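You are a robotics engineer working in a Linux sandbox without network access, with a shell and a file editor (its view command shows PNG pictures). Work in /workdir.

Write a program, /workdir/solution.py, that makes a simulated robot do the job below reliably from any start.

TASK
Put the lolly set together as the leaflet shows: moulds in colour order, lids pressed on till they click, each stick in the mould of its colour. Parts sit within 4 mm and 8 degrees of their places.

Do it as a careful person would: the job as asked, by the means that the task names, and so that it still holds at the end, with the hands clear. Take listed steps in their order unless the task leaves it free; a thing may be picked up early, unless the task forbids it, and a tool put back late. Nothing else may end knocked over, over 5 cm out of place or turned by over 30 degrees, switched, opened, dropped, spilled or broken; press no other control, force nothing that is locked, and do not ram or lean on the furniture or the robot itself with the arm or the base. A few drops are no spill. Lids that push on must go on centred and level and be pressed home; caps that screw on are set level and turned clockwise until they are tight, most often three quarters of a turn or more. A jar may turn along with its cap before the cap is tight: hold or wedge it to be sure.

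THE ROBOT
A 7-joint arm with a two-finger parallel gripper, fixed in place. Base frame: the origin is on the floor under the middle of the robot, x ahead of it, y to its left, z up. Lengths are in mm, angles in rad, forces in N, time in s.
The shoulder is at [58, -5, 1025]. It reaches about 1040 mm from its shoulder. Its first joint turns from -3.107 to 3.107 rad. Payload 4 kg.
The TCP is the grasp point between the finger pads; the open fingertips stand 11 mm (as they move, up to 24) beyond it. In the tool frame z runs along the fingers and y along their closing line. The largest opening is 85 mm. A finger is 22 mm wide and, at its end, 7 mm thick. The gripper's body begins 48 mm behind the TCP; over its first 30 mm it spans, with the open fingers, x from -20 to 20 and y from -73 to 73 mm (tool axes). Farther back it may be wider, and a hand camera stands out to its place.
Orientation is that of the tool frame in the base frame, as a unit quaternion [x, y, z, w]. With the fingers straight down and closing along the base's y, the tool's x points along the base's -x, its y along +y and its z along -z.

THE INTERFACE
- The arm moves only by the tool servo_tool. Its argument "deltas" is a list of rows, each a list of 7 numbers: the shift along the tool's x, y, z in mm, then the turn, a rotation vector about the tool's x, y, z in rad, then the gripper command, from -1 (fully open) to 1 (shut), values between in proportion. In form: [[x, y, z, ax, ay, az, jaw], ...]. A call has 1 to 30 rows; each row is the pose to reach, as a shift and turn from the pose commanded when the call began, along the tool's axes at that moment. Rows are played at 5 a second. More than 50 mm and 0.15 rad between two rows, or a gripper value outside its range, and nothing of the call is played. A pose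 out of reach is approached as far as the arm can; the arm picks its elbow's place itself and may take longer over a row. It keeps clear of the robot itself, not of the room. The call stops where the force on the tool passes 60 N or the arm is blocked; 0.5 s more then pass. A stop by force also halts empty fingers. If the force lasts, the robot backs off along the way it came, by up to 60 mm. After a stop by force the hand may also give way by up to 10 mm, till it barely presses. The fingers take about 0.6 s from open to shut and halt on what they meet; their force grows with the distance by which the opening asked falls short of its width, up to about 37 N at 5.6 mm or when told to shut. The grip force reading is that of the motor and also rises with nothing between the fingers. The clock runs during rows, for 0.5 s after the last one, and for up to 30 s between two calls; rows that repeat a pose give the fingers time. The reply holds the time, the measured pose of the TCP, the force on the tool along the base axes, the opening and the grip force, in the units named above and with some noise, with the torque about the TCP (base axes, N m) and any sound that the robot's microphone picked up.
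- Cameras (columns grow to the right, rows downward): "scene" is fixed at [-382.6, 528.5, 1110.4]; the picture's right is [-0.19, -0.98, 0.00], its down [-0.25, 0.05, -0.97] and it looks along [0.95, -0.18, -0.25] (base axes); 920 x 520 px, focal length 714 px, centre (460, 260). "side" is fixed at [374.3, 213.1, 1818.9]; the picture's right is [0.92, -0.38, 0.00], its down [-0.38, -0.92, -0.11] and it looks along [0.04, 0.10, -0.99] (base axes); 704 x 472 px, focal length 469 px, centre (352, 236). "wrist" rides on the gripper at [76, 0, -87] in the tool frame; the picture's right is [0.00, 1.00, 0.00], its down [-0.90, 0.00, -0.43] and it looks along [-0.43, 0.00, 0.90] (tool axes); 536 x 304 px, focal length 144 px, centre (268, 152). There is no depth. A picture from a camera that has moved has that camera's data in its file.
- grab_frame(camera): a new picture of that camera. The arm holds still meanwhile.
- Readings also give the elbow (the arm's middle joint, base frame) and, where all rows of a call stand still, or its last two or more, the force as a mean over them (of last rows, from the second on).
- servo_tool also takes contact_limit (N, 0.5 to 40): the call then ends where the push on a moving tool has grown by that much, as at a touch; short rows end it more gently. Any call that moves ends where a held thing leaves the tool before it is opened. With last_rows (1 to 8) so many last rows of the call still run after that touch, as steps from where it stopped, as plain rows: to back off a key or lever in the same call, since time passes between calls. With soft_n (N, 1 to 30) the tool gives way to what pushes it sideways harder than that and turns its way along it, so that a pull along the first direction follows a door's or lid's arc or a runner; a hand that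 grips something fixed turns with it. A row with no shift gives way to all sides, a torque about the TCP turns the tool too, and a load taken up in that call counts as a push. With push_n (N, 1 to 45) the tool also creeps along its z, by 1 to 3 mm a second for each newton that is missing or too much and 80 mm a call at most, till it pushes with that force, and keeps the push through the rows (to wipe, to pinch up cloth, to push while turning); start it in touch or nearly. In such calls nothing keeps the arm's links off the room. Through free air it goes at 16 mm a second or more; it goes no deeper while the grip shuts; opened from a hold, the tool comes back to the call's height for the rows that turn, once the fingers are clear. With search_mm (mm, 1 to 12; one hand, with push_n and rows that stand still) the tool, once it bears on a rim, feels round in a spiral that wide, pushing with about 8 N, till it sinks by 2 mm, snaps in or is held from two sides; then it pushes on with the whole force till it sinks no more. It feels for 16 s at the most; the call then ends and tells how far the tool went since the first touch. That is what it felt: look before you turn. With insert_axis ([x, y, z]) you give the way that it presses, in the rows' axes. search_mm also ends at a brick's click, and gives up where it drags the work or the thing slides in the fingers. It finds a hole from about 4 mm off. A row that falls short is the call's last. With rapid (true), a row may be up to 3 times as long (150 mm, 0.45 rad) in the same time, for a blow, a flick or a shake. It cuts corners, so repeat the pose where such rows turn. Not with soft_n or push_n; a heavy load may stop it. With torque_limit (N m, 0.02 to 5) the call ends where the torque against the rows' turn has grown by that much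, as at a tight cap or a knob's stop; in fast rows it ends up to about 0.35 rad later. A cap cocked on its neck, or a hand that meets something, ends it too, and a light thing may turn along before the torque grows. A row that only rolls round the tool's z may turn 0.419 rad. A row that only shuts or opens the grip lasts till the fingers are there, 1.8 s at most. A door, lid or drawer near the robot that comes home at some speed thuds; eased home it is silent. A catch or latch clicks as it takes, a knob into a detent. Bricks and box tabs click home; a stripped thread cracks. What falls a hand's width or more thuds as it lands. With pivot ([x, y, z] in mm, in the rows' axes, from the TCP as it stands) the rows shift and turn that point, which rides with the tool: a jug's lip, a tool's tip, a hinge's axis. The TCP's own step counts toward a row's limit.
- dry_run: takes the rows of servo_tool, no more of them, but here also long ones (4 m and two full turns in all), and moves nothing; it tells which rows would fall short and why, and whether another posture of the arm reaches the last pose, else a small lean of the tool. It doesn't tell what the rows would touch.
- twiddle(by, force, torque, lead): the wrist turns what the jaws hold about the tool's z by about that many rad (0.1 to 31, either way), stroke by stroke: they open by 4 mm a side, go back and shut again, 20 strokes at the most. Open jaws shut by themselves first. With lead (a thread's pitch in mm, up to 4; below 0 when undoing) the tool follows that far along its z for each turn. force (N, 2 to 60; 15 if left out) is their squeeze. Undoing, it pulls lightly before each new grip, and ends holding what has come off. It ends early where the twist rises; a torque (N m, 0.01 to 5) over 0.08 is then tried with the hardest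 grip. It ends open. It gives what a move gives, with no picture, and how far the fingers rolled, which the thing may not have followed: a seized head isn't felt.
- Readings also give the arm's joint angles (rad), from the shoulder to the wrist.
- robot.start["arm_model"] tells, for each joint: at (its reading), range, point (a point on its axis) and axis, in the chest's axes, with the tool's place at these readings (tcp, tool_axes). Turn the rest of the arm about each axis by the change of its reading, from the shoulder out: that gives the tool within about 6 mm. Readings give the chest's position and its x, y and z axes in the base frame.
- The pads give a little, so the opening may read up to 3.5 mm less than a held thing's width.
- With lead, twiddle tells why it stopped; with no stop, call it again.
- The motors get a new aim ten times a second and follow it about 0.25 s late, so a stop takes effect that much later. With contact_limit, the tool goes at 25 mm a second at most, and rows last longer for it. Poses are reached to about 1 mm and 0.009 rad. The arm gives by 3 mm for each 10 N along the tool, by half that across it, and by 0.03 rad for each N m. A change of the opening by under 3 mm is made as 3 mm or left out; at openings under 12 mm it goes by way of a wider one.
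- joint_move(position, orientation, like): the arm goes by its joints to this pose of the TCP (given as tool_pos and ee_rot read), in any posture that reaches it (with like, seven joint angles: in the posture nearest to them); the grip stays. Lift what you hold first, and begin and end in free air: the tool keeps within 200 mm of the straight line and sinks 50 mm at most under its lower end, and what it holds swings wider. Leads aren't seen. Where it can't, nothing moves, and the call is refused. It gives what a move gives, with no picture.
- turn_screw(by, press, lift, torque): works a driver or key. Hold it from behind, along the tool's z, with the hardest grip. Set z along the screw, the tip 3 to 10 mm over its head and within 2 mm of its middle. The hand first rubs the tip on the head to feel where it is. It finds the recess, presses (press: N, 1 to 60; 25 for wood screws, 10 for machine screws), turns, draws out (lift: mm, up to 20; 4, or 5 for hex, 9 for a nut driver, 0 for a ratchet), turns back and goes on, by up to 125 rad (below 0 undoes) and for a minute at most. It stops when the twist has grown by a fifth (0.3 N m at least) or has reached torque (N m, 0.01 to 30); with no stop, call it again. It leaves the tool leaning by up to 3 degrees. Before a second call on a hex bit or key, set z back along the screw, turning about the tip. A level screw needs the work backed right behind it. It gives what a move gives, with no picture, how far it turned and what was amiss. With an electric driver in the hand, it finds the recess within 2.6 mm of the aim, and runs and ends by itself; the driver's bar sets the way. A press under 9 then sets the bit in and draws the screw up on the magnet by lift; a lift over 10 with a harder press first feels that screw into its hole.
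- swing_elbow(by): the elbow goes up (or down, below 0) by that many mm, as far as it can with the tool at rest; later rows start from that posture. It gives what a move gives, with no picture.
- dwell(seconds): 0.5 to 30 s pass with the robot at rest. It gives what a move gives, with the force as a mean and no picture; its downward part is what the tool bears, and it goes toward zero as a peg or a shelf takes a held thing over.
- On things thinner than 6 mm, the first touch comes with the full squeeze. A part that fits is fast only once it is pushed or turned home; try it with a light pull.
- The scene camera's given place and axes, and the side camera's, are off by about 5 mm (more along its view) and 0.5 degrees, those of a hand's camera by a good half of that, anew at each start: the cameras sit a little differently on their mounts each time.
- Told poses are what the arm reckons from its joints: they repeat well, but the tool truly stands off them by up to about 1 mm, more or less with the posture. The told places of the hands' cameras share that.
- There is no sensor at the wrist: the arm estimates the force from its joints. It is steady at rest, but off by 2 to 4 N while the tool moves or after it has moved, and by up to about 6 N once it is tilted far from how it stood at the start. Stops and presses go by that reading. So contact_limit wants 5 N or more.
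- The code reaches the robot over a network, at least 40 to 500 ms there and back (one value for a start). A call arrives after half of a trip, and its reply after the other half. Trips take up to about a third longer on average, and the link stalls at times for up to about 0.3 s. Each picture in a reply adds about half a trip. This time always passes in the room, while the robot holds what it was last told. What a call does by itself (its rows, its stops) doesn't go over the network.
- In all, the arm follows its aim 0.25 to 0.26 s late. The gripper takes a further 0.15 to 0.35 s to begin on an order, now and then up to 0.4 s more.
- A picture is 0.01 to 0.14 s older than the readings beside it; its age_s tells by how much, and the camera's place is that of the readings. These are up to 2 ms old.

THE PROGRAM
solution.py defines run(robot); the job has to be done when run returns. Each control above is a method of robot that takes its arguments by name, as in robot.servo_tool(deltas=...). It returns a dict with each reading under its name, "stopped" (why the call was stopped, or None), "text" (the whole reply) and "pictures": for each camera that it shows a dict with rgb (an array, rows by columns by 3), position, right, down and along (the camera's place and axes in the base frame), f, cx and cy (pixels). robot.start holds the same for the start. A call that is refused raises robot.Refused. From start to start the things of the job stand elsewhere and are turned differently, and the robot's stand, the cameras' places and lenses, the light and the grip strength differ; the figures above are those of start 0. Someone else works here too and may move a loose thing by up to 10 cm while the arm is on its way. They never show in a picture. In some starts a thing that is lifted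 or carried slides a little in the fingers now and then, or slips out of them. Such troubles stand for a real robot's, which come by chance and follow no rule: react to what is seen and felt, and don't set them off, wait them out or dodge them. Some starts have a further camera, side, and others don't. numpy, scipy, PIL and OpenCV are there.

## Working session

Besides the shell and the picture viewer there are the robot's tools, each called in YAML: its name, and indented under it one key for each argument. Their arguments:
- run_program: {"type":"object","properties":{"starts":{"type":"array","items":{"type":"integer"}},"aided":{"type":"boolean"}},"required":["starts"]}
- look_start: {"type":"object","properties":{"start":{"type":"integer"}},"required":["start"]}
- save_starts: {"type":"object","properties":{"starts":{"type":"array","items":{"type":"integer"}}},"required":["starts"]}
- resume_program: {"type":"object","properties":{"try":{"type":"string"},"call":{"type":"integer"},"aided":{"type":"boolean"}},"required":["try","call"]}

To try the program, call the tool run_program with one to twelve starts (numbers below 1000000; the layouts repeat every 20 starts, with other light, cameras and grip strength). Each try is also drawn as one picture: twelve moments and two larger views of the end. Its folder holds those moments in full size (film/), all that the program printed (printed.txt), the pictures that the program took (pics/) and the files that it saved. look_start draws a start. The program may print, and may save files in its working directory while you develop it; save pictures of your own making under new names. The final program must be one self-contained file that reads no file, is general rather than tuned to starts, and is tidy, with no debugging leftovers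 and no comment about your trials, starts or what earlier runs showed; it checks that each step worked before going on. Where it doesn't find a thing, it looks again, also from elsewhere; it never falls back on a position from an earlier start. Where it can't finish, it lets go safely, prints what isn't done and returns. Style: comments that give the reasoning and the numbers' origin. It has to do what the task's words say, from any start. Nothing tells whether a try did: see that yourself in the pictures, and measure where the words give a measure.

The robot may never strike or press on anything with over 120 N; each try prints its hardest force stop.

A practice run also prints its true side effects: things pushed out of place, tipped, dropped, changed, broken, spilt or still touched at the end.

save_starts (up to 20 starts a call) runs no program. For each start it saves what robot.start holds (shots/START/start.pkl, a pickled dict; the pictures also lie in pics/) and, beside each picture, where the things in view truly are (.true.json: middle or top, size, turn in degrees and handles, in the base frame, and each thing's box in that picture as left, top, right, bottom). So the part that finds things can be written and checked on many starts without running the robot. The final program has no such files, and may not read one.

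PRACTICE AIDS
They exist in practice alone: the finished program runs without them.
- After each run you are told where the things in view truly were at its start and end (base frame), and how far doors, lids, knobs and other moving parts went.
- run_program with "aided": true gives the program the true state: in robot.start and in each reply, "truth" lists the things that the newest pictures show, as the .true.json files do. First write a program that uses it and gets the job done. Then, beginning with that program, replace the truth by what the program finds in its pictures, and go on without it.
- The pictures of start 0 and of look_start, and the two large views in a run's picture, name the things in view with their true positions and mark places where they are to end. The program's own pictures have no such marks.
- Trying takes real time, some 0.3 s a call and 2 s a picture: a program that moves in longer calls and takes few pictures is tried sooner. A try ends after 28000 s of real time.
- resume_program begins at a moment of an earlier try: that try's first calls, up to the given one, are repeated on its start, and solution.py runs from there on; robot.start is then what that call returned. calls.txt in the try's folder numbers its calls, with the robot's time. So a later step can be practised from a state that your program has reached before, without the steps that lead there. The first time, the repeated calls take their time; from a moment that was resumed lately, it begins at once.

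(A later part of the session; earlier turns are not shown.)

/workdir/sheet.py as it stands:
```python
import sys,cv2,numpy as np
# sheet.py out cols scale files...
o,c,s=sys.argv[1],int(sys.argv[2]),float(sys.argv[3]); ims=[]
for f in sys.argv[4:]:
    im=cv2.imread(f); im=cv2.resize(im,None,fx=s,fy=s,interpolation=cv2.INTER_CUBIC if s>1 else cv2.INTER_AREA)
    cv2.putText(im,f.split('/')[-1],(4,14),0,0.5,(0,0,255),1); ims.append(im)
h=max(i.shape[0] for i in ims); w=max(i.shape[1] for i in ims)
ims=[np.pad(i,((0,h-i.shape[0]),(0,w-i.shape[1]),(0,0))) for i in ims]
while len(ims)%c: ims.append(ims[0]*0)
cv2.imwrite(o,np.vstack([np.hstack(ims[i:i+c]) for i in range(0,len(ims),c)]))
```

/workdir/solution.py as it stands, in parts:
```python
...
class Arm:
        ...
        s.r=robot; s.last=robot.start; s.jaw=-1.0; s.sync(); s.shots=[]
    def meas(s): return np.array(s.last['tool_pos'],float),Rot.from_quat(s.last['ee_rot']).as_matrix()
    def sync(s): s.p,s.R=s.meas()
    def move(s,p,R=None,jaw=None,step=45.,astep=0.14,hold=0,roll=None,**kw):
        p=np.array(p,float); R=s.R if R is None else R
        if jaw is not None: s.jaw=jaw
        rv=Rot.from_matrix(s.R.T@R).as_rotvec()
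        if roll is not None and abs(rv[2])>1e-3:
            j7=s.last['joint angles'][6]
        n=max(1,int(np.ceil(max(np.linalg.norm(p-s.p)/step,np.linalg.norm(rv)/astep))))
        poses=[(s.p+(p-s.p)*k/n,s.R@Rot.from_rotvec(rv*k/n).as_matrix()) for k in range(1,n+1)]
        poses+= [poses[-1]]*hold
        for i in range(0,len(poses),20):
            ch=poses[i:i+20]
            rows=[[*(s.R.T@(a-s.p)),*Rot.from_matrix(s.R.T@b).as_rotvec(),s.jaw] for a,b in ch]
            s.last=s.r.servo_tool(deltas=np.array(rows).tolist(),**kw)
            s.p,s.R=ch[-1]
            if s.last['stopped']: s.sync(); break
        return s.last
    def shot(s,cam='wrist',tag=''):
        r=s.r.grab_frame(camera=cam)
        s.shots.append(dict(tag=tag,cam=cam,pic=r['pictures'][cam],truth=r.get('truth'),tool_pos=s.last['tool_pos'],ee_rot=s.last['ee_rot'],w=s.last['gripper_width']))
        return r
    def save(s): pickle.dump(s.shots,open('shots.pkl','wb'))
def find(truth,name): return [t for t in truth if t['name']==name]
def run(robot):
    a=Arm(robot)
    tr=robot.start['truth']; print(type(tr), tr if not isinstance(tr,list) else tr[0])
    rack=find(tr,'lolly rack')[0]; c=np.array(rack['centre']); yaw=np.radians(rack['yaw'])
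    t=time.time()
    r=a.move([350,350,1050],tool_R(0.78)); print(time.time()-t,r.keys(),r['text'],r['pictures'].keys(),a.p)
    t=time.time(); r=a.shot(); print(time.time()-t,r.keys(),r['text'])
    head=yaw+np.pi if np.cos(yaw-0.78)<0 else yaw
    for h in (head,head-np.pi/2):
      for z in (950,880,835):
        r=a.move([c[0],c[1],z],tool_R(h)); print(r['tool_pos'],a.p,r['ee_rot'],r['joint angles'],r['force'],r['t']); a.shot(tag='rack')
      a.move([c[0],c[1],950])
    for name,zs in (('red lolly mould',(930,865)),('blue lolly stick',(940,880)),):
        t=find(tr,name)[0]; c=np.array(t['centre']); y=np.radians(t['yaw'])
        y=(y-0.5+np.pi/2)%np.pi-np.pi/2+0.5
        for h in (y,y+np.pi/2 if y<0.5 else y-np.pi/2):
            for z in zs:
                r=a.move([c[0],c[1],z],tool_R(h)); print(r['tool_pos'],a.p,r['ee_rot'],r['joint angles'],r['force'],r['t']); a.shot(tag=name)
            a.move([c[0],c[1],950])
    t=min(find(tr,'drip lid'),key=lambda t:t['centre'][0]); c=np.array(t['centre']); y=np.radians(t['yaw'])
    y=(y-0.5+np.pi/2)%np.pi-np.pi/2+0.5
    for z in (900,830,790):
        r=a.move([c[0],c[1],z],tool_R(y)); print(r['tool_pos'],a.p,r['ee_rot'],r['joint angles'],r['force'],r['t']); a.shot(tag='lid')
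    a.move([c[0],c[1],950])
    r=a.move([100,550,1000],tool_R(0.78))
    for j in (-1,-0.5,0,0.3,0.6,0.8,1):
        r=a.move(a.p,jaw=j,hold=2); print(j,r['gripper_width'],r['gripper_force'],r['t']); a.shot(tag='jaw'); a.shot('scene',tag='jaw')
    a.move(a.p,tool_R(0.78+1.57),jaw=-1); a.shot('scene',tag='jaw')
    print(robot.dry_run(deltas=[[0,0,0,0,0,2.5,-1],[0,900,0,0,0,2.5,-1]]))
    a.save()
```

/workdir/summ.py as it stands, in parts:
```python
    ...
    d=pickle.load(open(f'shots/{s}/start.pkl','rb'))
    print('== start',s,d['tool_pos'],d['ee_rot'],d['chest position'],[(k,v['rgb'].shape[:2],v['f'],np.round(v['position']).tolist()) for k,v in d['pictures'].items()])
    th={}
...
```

View /workdir/v/a.jpg

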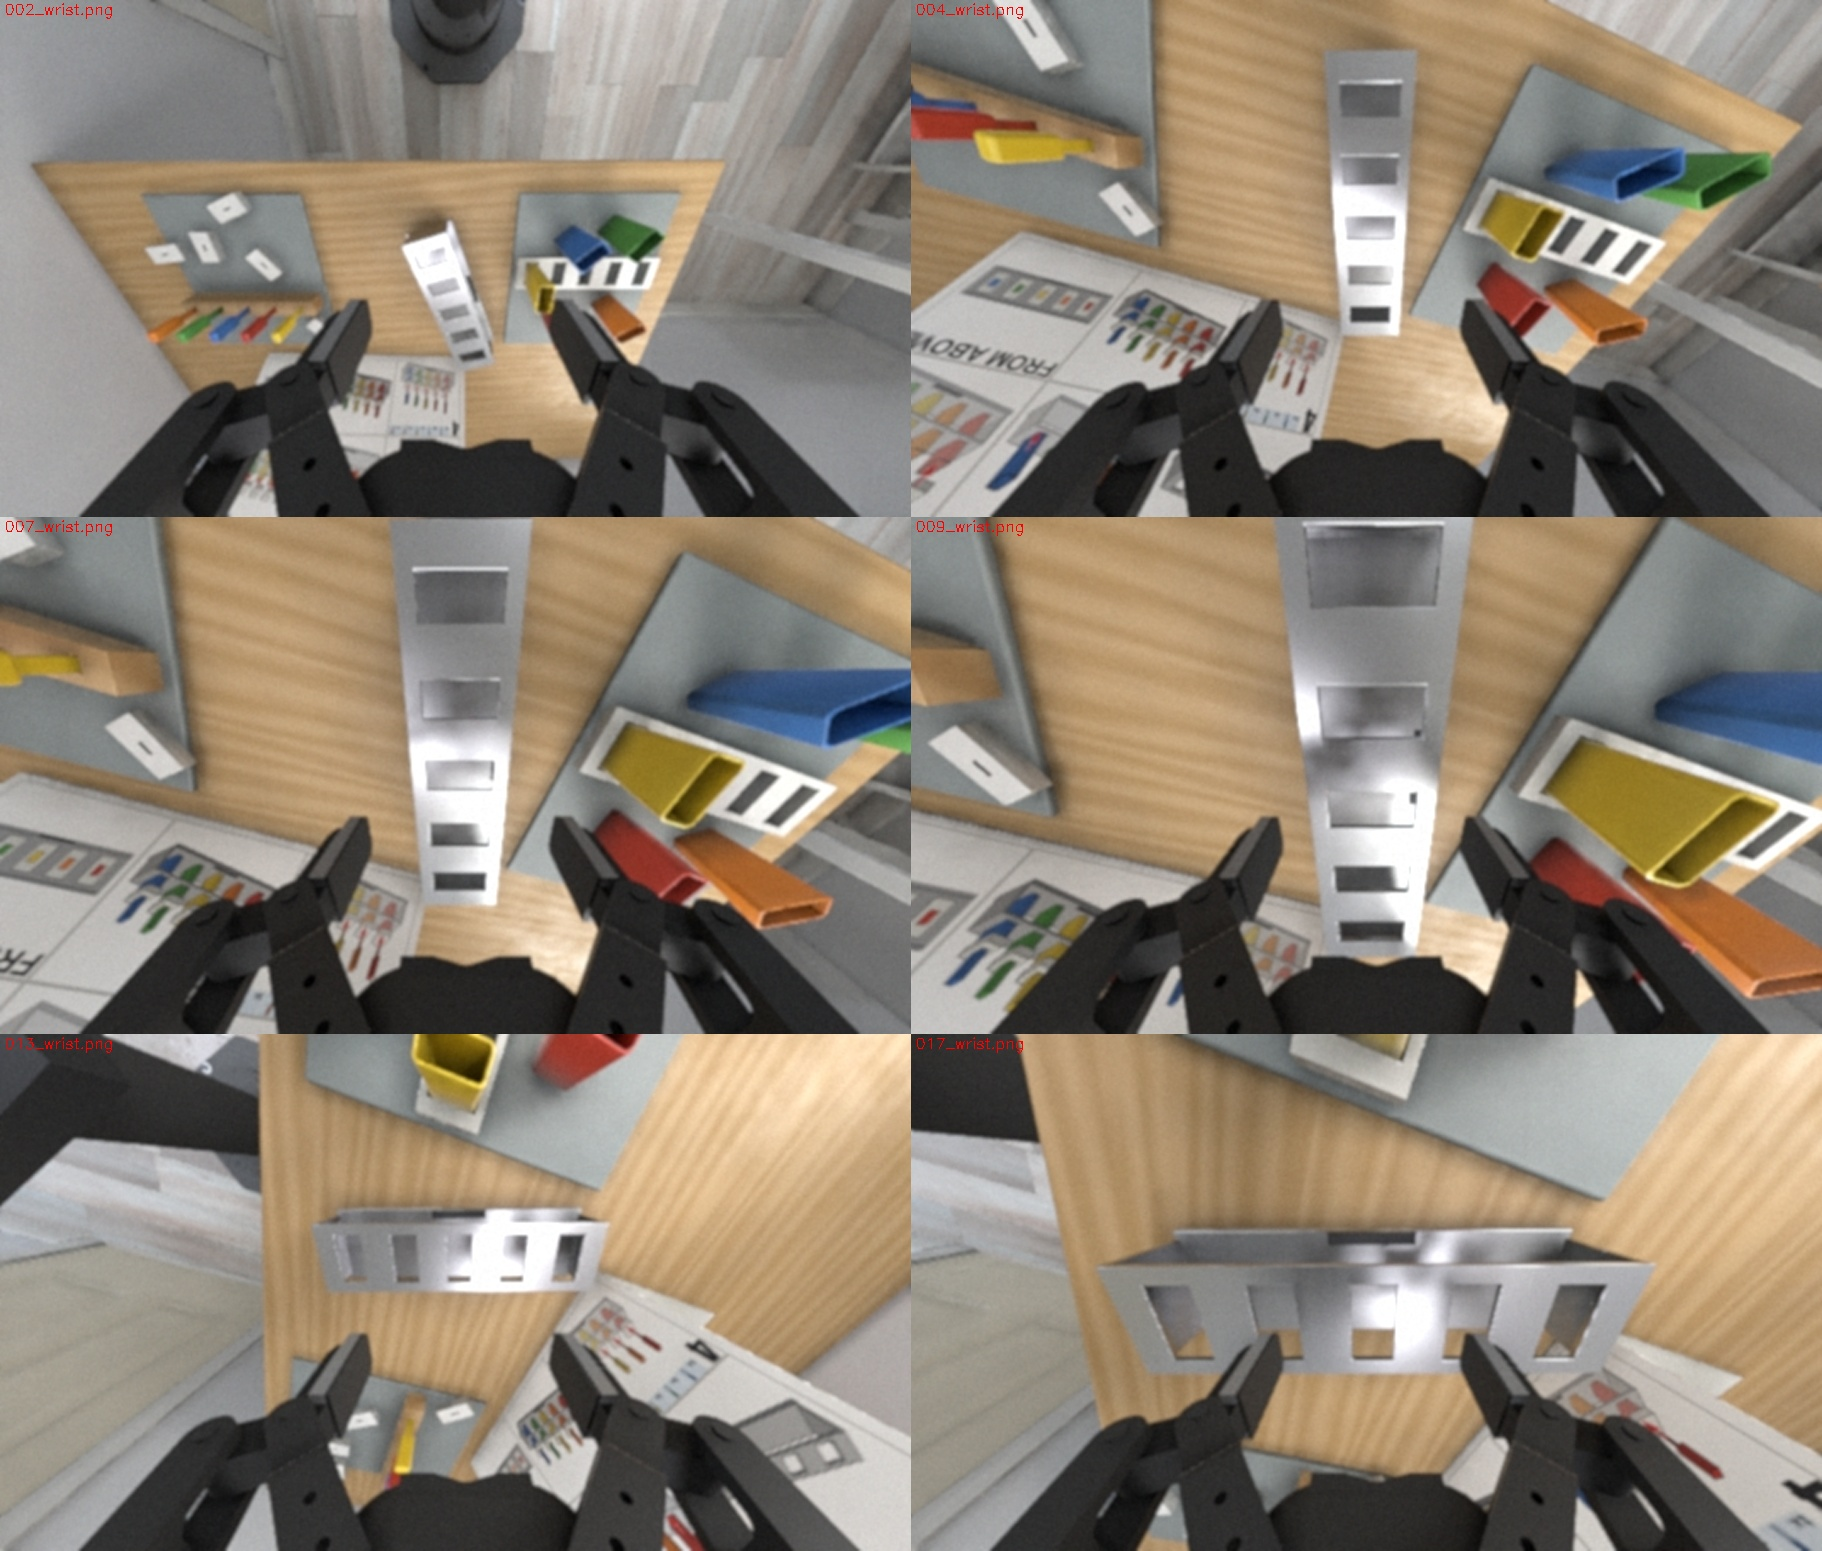

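```bash
cd /workdir; P=runs/003_start0/pics; python3 sheet.py v/a.jpg 2 1.7 $P/023_wrist.png $P/030_wrist.png $P/036_wrist.png $P/048_wrist.png $P/065_wrist.png $P/074_wrist.png; python3 - <<'E'
import cv2,numpy as np
P='/workdir/runs/003_start0/pics/'
ims=[cv2.resize(cv2.imread(P+f'{n:03d}_scene.png')[0:330,250:600],None,fx=1.3,fy=1.3) for n in (57,63,69,77)]
cv2.imwrite('/workdir/v/b.jpg',np.hstack(ims))
E
```

```text
(no output)
```

View /workdir/v/a.jpg

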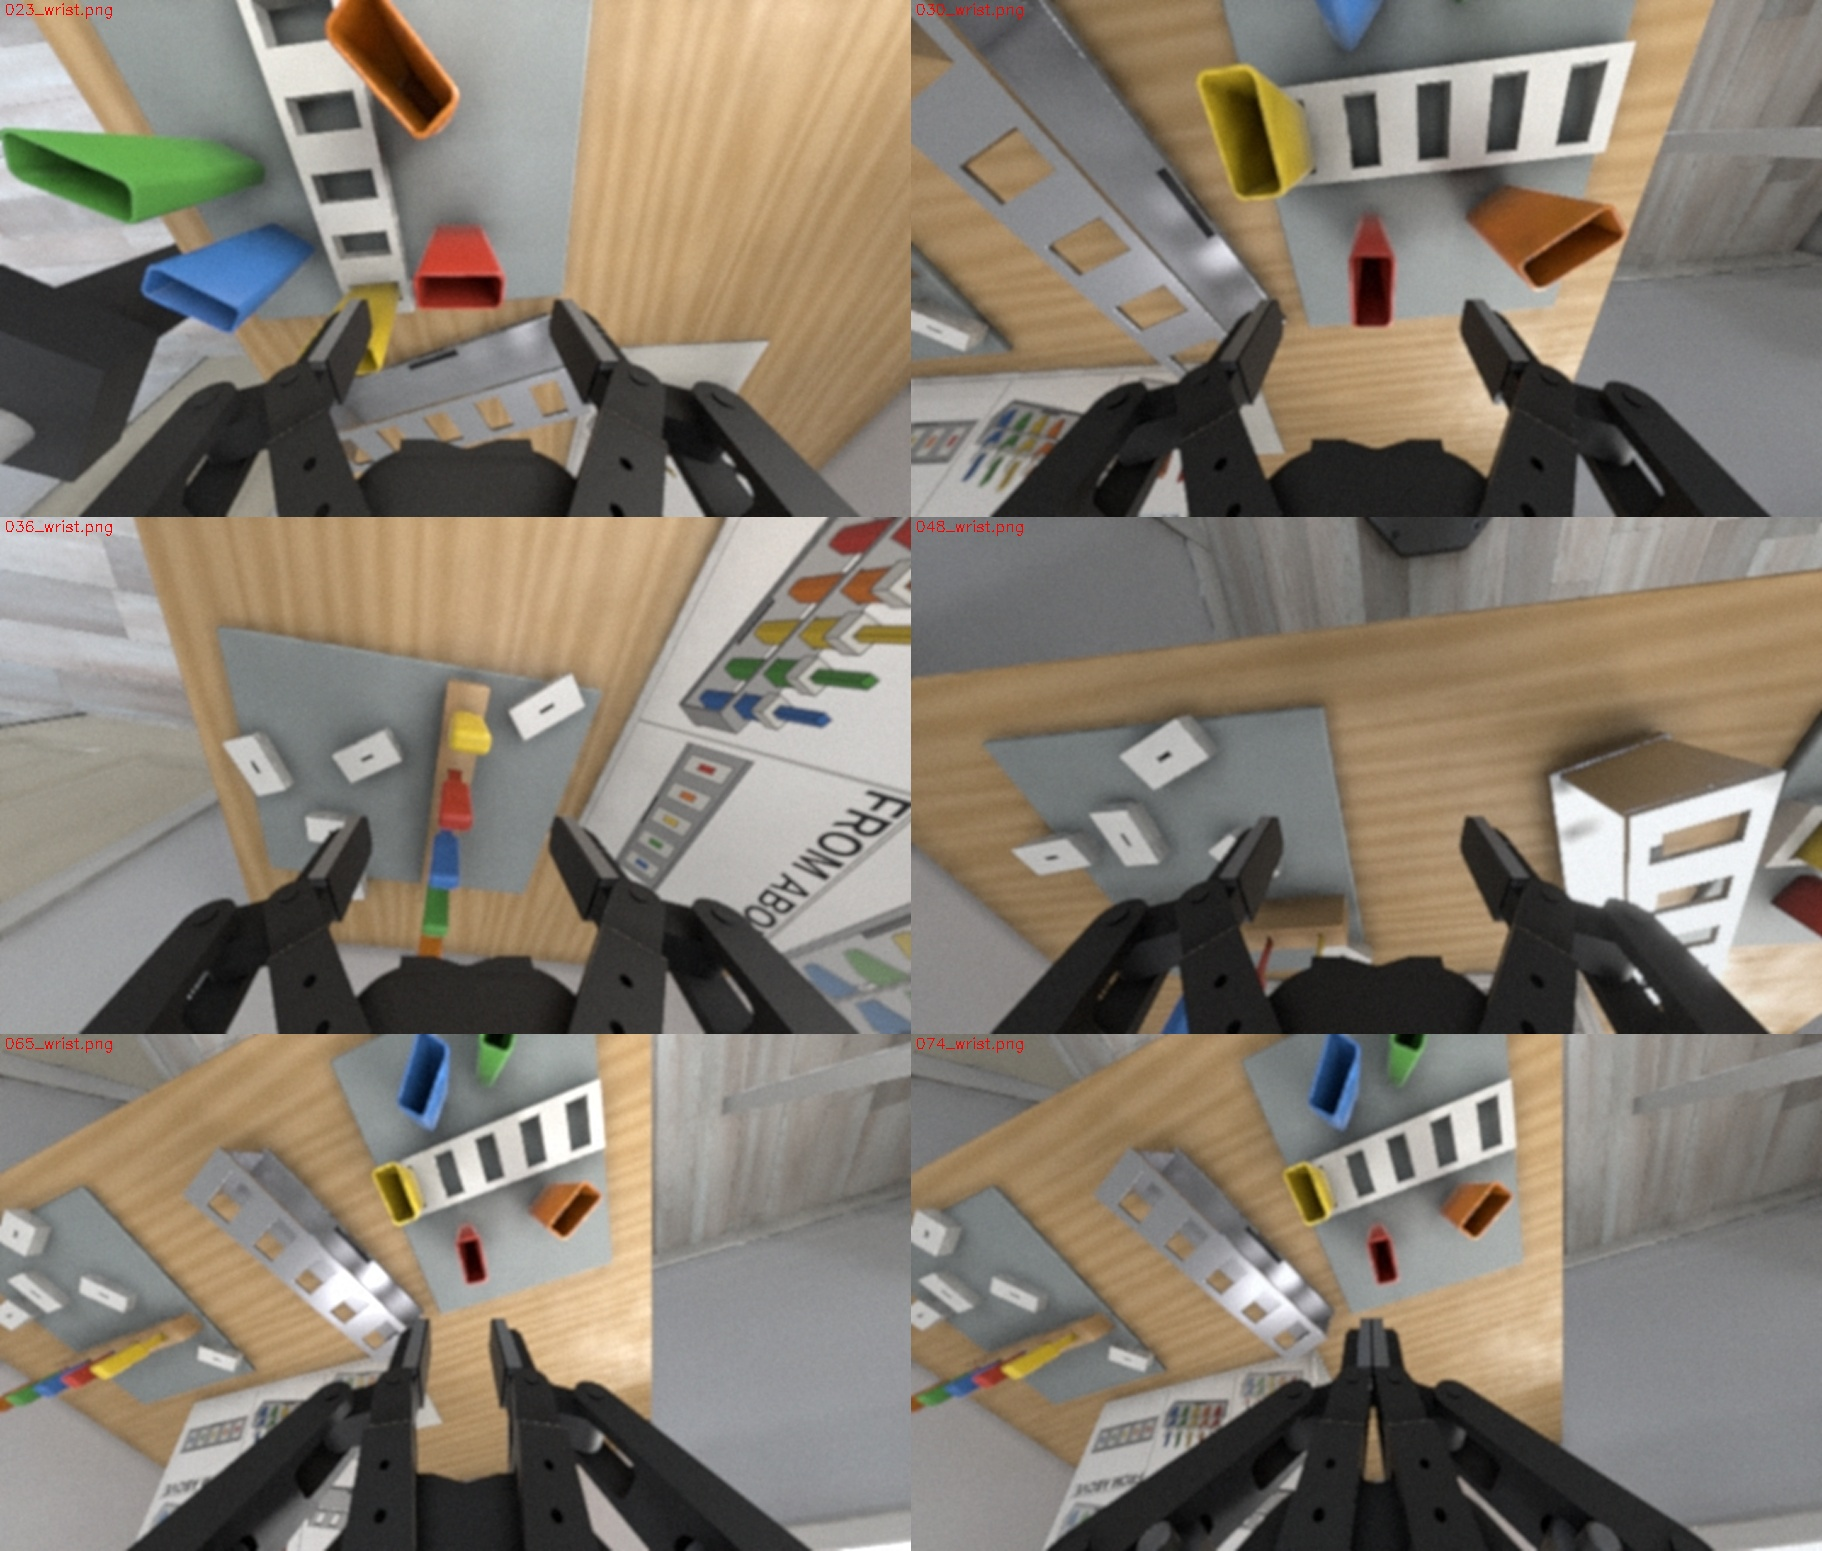

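View /workdir/v/b.jpg

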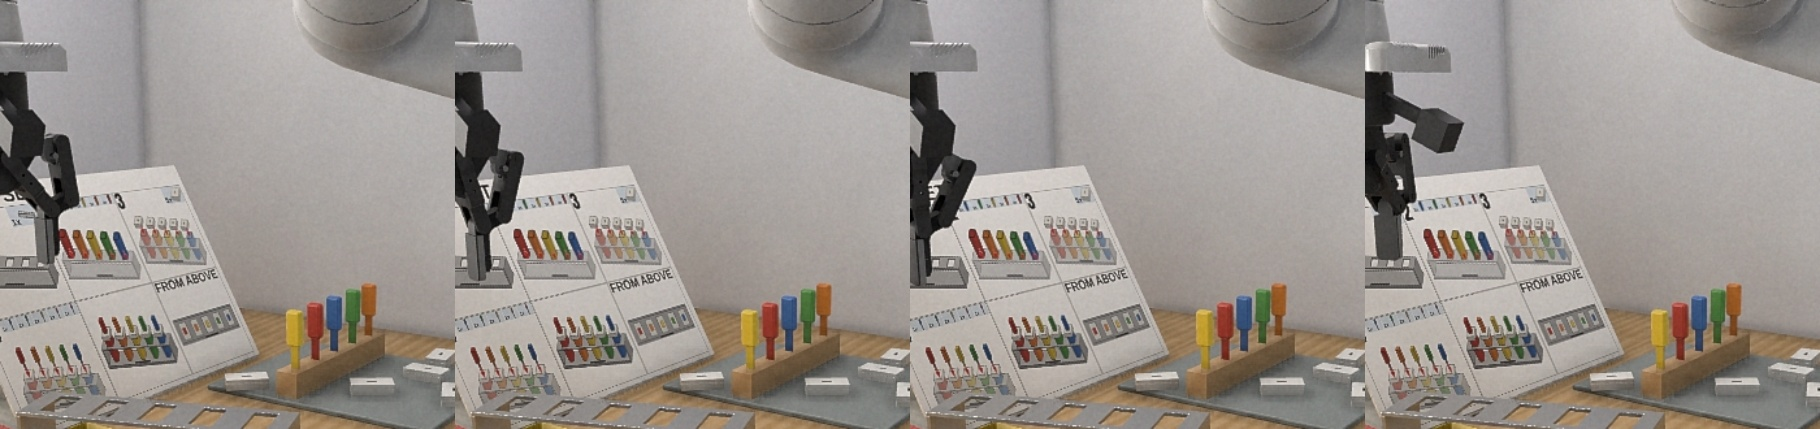

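```bash
cd /workdir; cat > lib0.py <<'E'
import numpy as np, pickle, time
from scipy.spatial.transform import Rotation as Rot
np.set_printoptions(precision=2,suppress=True,linewidth=200)
def Rz(a): return Rot.from_rotvec([0,0,a]).as_matrix()
DOWN=np.diag([-1.,1,-1])
def wrap(a): return (a+np.pi)%(2*np.pi)-np.pi
def tool_R(head,tilt=0.0):
    return Rz(head)@DOWN@Rot.from_rotvec([0,tilt,0]).as_matrix()
def azim(p): return np.arctan2(p[1]+5,p[0]-58)
def heading(R): return np.arctan2(R[1,1],R[0,1])-np.pi/2
def jaw_for(w): return float(np.interp(w,[0,8.3,17.3,30.1,41.9,64,85.1],[1,.8,.6,.3,0,-.5,-1]))
class Arm:
    def __init__(s,robot):
        s.r=robot; s.last=robot.start; s.jaw=-1.0; s.sync(); s.shots=[]
    def meas(s): return np.array(s.last['tool_pos'],float),Rot.from_quat(s.last['ee_rot']).as_matrix()
    def sync(s): s.p,s.R=s.meas()
    def play(s,poses,**kw):
        i=0
        while i<len(poses):
            ch=[]
            for a,b in poses[i:i+30]:
                if np.linalg.norm(Rot.from_matrix(s.R.T@b).as_rotvec())>2.6: break
                ch.append((a,b))
            i+=len(ch)
            rows=[[*(s.R.T@(a-s.p)),*Rot.from_matrix(s.R.T@b).as_rotvec(),s.jaw] for a,b in ch]
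            s.last=s.r.servo_tool(deltas=np.array(rows).tolist(),**kw)
            s.p,s.R=ch[-1]
            if s.last['stopped'] or kw.get('push_n'): s.sync(); break
            if np.linalg.norm(s.meas()[0]-s.p)>4 and np.linalg.norm(s.last['force'])<5: print('SHORT',s.p,s.last['text']); s.sync()
        return s.last
    def move(s,p,R=None,jaw=None,step=40.,astep=0.13,hold=0,**kw):
        p=np.array(p,float); R=s.R if R is None else R
        if jaw is not None: s.jaw=jaw
        h0,h1=heading(s.R),heading(R)
        f0=wrap(h0-azim(s.p)-np.pi); f1=wrap(h1-azim(p)-np.pi)
        j7=s.last['joint angles'][6]
        if abs(f0)>2.4 and f0*j7<0: f0+=2*np.pi*np.sign(j7)
        dh=f1-f0+azim(p)-azim(s.p)
        if np.allclose(R,s.R): dh=0
        A,B=Rz(-h0)@s.R,Rz(-h1)@R
        rv=Rot.from_matrix(A.T@B).as_rotvec()
        n=max(1,int(np.ceil(max(np.linalg.norm(p-s.p)/step,(abs(dh)+np.linalg.norm(rv))/astep))))
        poses=[(s.p+(p-s.p)*k/n,Rz(h0+dh*k/n)@A@Rot.from_rotvec(rv*k/n).as_matrix()) for k in range(1,n+1)]
        return s.play(poses+[poses[-1]]*hold,**kw)
    def rep(s,tag=''):
        r=s.last; p,R=s.meas()
        extra={k:v for k,v in r.items() if k not in ('text','t','tool_pos','ee_rot','force','torque','gripper_width','gripper_force','joint angles','elbow','chest position','chest axes','truth','pictures',"joints allow a turn about the tool's z of") and v is not None}
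        print(tag,'t',r['t'],'p',p,'err',p-s.p,'rot',Rot.from_matrix(R@s.R.T).as_rotvec()*1000,'F',r['force'],'T',r['torque'],'w',r['gripper_width'],r['gripper_force'],'j3,7',r['joint angles'][2],r['joint angles'][6],extra)
    def shot(s,cam='wrist',tag=''):
        r=s.r.grab_frame(camera=cam); s.truth=r.get('truth')
        s.shots.append(dict(tag=tag,cam=cam,pic=r['pictures'][cam],truth=r.get('truth'),tool_pos=s.last['tool_pos'],ee_rot=s.last['ee_rot'],w=s.last['gripper_width']))
        s.save()
        return r
    def save(s): pickle.dump(s.shots,open('shots.pkl','wb'))
def find(truth,name): return [t for t in truth if t['name']==name]
def best_head(y,p):
    return min((y,y+np.pi),key=lambda h:abs(wrap(h-azim(p)-np.pi)))
E
cat > ex2.py <<'E'
def show(a,tag):
    sc=a.r.start['pictures']['scene']
    p=np.array([-30,500,1040.]); d=sc['position']-p; h=np.arctan2(d[1],d[0])
    a.move(a.p+[0,0,max(0,1000-a.p[2])])
    a.move([250,420,1030])
    for k in (0,1):
        a.move(p,tool_R(h+k*np.pi/2)); a.shot('scene',tag); a.shot('wrist',tag)
    a.move([300,380,1020],tool_R(0.78+np.pi))
def run(robot):
    a=Arm(robot); tr=robot.start['truth']
    a.move([350,350,1050],tool_R(0.78+np.pi)); a.rep('hub')
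    r=robot.swing_elbow(by=100); print(r['text']); a.last=r
    show(a,'open')
    # precision of small moves
    for k in range(3): a.move(a.p,hold=2); a.rep('hold')
    for d in ([.3,0,0],[.3,0,0],[.3,0,0],[-.3,0,0],[-.3,0,0],[0,.5,0],[0,.5,0],[0,-.5,0],[0,0,-5],[0,0,-5],[0,0,-5]):
        a.move(a.p+d); a.rep(str(d))
    # finger length by touching the table
    P=np.array([510,280,800.]); a.move([510,280,1000],tool_R(best_head(0.78,P))); a.move(P)
    for w in (85,53,29,0):
        a.move([510,280,772],jaw=jaw_for(w),hold=3); a.rep('above')
        a.move([510,280,745],step=2,contact_limit=5); a.rep('touch %d'%w)
        a.move(a.p,hold=2); a.rep(' hold')
        a.move(a.p+[0,0,10]); a.rep(' up')
    a.move([510,280,960],jaw=jaw_for(70))
    rack=find(tr,'lolly rack')[0]; rc=np.array(rack['centre']); ry=np.radians(rack['yaw']); ex=Rz(ry)[:,0]
    for name,k in (('red lolly mould',-2),('orange lolly mould',-1)):
        t=find(tr,name)[0]; c=np.array(t['centre']); y=np.radians(t['yaw'])
        a.move([c[0],c[1],900],tool_R(best_head(y,c)),jaw=jaw_for(66)); a.move([c[0],c[1],841]); a.rep('at mould'); a.shot(tag='mould pre')
        a.move(a.p,jaw=1,hold=2); a.rep('grip'); a.shot(tag='mould grip'); print(find(a.truth,name))
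        a.move([c[0],c[1],900]); a.move([c[0]+20,c[1]-70,960])
        if k==-2: show(a,'mould')
        h=rc+ex*50*k
        a.move([h[0],h[1],950],tool_R(best_head(ry,h))); a.move([h[0],h[1],910]); a.rep('over'); a.shot(tag='mould over'); print(find(a.truth,name))
        a.move([h[0],h[1],825],step=5,contact_limit=6); a.rep('in'); a.shot(tag='mould in'); print(find(a.truth,name))
        a.move(a.p,jaw=jaw_for(66),hold=2); a.move([h[0],h[1],880]); a.shot(tag='mould done'); print(find(a.truth,name),find(a.truth,'lolly rack'))
        a.move([h[0],h[1],950])
    m=find(a.truth,'red lolly mould')[0]
    t=min(find(tr,'drip lid'),key=lambda t:t['centre'][0]); c=np.array(t['centre']); y=np.radians(t['yaw'])
    a.move([c[0],c[1],950],tool_R(best_head(y,c)),jaw=jaw_for(68)); a.move([c[0],c[1],810]); a.shot(tag='lid pre');a.move([c[0],c[1],772]); a.rep('at lid'); a.shot(tag='lid pre')
    a.move(a.p,jaw=1,hold=2); a.rep('grip'); a.shot(tag='lid grip')
    show(a,'lid')
    h=np.array(m['centre']); top=m['foot_top_z'][1]
    a.move([h[0],h[1],950],tool_R(best_head(ry,h))); a.move([h[0],h[1],top+60]); a.shot(tag='lid over'); a.move([h[0],h[1],top+30]); a.rep('lid over'); a.shot(tag='lid over')
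    lid=lambda: min(find(a.truth,'drip lid'),key=lambda t:np.linalg.norm(np.array(t['centre'])-h))
    print(lid(),m)
    a.move([h[0],h[1],top],step=2,contact_limit=6); a.rep('lid touch'); a.shot(tag='lid touch'); print(lid())
    for i in range(6):
        a.move(a.p-[0,0,2],hold=2); a.rep('press')
        if a.last['force'][2]>40: break
    a.shot(tag='lid pressed'); print(lid())
    a.move(a.p,jaw=jaw_for(68),hold=2); a.move([h[0],h[1],900]); a.shot(tag='lid done'); print(lid(),find(a.truth,'red lolly mould'))
    a.move([h[0],h[1],950])
E
cat lib0.py ex2.py > solution.py
```

```text
(no output)
```

run_program:
  starts: [0]
  aided: true

```text
start 0: the program ran to its end; ended at 191 s after 119 calls; force stops 0; side effects: none; picture: runs/004_start0/film.png
truly, at the start (base frame, mm): lolly rack middle [482.0, 473.0, 773.0], turned -117.0 degrees; red lolly mould middle [380.0, 620.0, 793.0], turned -51.0 degrees; red lolly stick middle [714.0, 259.0, 800.0], turned -45.0 degrees; orange lolly mould middle [300.0, 680.0, 793.0], turned -98.0 degrees; orange lolly stick middle [814.0, 159.0, 800.0], turned -45.0 degrees; yellow lolly mould middle [355.0, 533.0, 793.0], turned -45.0 degrees; yellow lolly stick middle [681.0, 292.0, 800.0], turned -45.0 degrees; green lolly mould middle [214.0, 559.0, 793.0], turned -80.0 degrees; green lolly stick middle [782.0, 191.0, 800.0], turned -45.0 degrees; blue lolly mould middle [272.0, 523.0, 793.0], turned -90.0 degrees; blue lolly stick middle [748.0, 225.0, 800.0], turned -45.0 degrees; drip lid middle [721.0, 346.0, 755.0], turned -4.0 degrees; drip lid middle [613.0, 112.0, 755.0], turned -113.0 degrees; drip lid middle [665.0, 199.0, 755.0], turned 168.0 degrees; drip lid middle [704.0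, 114.0, 755.0], turned -45.0 degrees; drip lid middle [763.0, 71.0, 755.0], turned -128.0 degrees
truly, at the end (base frame, mm): lolly rack middle [482.0, 473.0, 773.0], turned -117.0 degrees; red lolly mould middle [450.0, 586.0, 795.0], turned -116.0 degrees; red lolly stick middle [714.0, 259.0, 800.0], turned -45.0 degrees; orange lolly mould middle [521.0, 549.0, 817.0], turned -117.0 degrees; orange lolly stick middle [814.0, 159.0, 800.0], turned -45.0 degrees; yellow lolly mould middle [355.0, 533.0, 793.0], turned -45.0 degrees; yellow lolly stick middle [681.0, 292.0, 800.0], turned -45.0 degrees; green lolly mould middle [214.0, 559.0, 793.0], turned -79.0 degrees; green lolly stick middle [782.0, 191.0, 800.0], turned -45.0 degrees; blue lolly mould middle [272.0, 523.0, 793.0], turned -90.0 degrees; blue lolly stick middle [748.0, 225.0, 800.0], turned -45.0 degrees; drip lid middle [721.0, 346.0, 755.0], turned -4.0 degrees; drip lid middle [452.0, 586.0, 828.0], turned -116.0 degrees; drip lid middle [665.0, 199.0, 755.0], turned 168.0 degrees; drip lid middle [704.0, 114.0, 755.0], turned -45.0 degrees; drip lid middle [763.0, 71.0, 755.0], turned -128.0 degrees
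.59]}
press t 181.2 p [454.8 585.1 855.8] err [1.5 0.8 6.7] rot [ 2.06 -3.42  4.46] F [0.9, -0.2, 8.6] T [-0.34, -0.18, 0.15] w 52.8 37.0 j3,7 -0.183 0.072 {'mean force': [0.8, -0.26, 8.62]}
press t 182.7 p [454.5 585.4 855.8] err [1.2 1.1 8.7] rot [ 4.12 -6.84  6.17] F [0.4, 0.0, 10.9] T [-0.41, -0.2, 0.12] w 52.8 36.7 j3,7 -0.183 0.072 {'mean force': [0.48, -0.34, 10.97]}
press t 184.1 p [454.4 585.6 855.6] err [ 1.1  1.3 10.5] rot [ 5.17 -8.56  4.47] F [0.4, -0.1, 12.9] T [-0.43, -0.21, 0.12] w 52.8 36.7 j3,7 -0.183 0.07 {'mean force': [0.34, -0.19, 12.99]}
{'name': 'drip lid', 'centre': [455.0, 586.0, 838.0], 'size': [29.0, 53.0, 14.0], 'yaw': -117.0, 'tilt': 1, 'foot_top_z': [831.0, 846.0]}
SHORT [453.3 584.3 845.1] t: 186.9
tool_pos: [454.1, 585.7, 855.5]
ee_rot: [0.854, 0.521, 0.007, 0.002]
force: [-0.2, 1.8, 0.4]
mean force: [-0.18, 1.73, 0.6]
torque: [-0.22, 0.03, 0.13]
gripper_width: 68.5
gripper_force: 0.0
joint angles: [0.946, 1.187, -0.182, 0.454, 0.18, 1.496, 0.07]
elbow: [293.2, 313.0, 1183.9]
joints allow a turn about the tool's z of: [3.142, -2.967]
chest position: [-0.1, -0.0, 1024.9]
chest axes: [[1.0, 0.0, 0.0], [0.0, 1.0, 0.0], [0.0, 0.0, 1.0]]
SHORT [452. 585. 900.] t: 188.4
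tool_pos: [450.9, 584.4, 888.7]
ee_rot: [0.854, 0.521, 0.003, -0.001]
force: [-0.2, 0.5, -0.4]
torque: [-0.13, 0.1, 0.01]
gripper_width: 68.5
gripper_force: 0.0
joint angles: [0.949, 1.171, -0.185, 0.382, 0.171, 1.587, 0.077]
elbow: [290.0, 312.0, 1190.1]
joints allow a turn about the tool's z of: [3.142, -2.967]
chest position: [-0.1, -0.0, 1024.9]
chest axes: [[1.0, 0.0, 0.0], [0.0, 1.0, 0.0], [0.0, 0.0, 1.0]]
{'name': 'drip lid', 'centre': [452.0, 586.0, 828.0], 'size': [29.0, 53.0, 14.0], 'yaw': -116.0, 'tilt': 29, 'foot_top_z': [809.0, 847.0]} [{'name': 'red lolly mould', 'centre': [450.0, 586.0, 795.0], 'size': [24.0, 48.0, 90.0], 'yaw': -116.0, 'tilt': 131, 'foot_top_z': [747.0, 843.0]}]
SHORT [452. 585. 950.] t: 190.7
tool_pos: [451.0, 583.7, 939.4]
ee_rot: [0.854, 0.521, 0.005, -0.001]
force: [0.3, 0.4, -0.2]
torque: [0.1, 0.12, 0.0]
gripper_width: 68.5
gripper_force: 0.0
joint angles: [0.977, 1.248, -0.155, 0.038, 0.155, 1.847, 0.113]
elbow: [287.9, 326.9, 1159.1]
out of reach, approached as far as the arm can: row 2 (row 2: joint 4 at its end (1 is at the shoulder); short by 11.0 mm and 0.0 rad)
joints allow a turn about the tool's z of: [3.142, -2.793]
chest position: [-0.1, -0.0, 1024.9]
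chest axes: [[1.0, 0.0, 0.0], [0.0, 1.0, 0.0], [0.0, 0.0, 1.0]]
```

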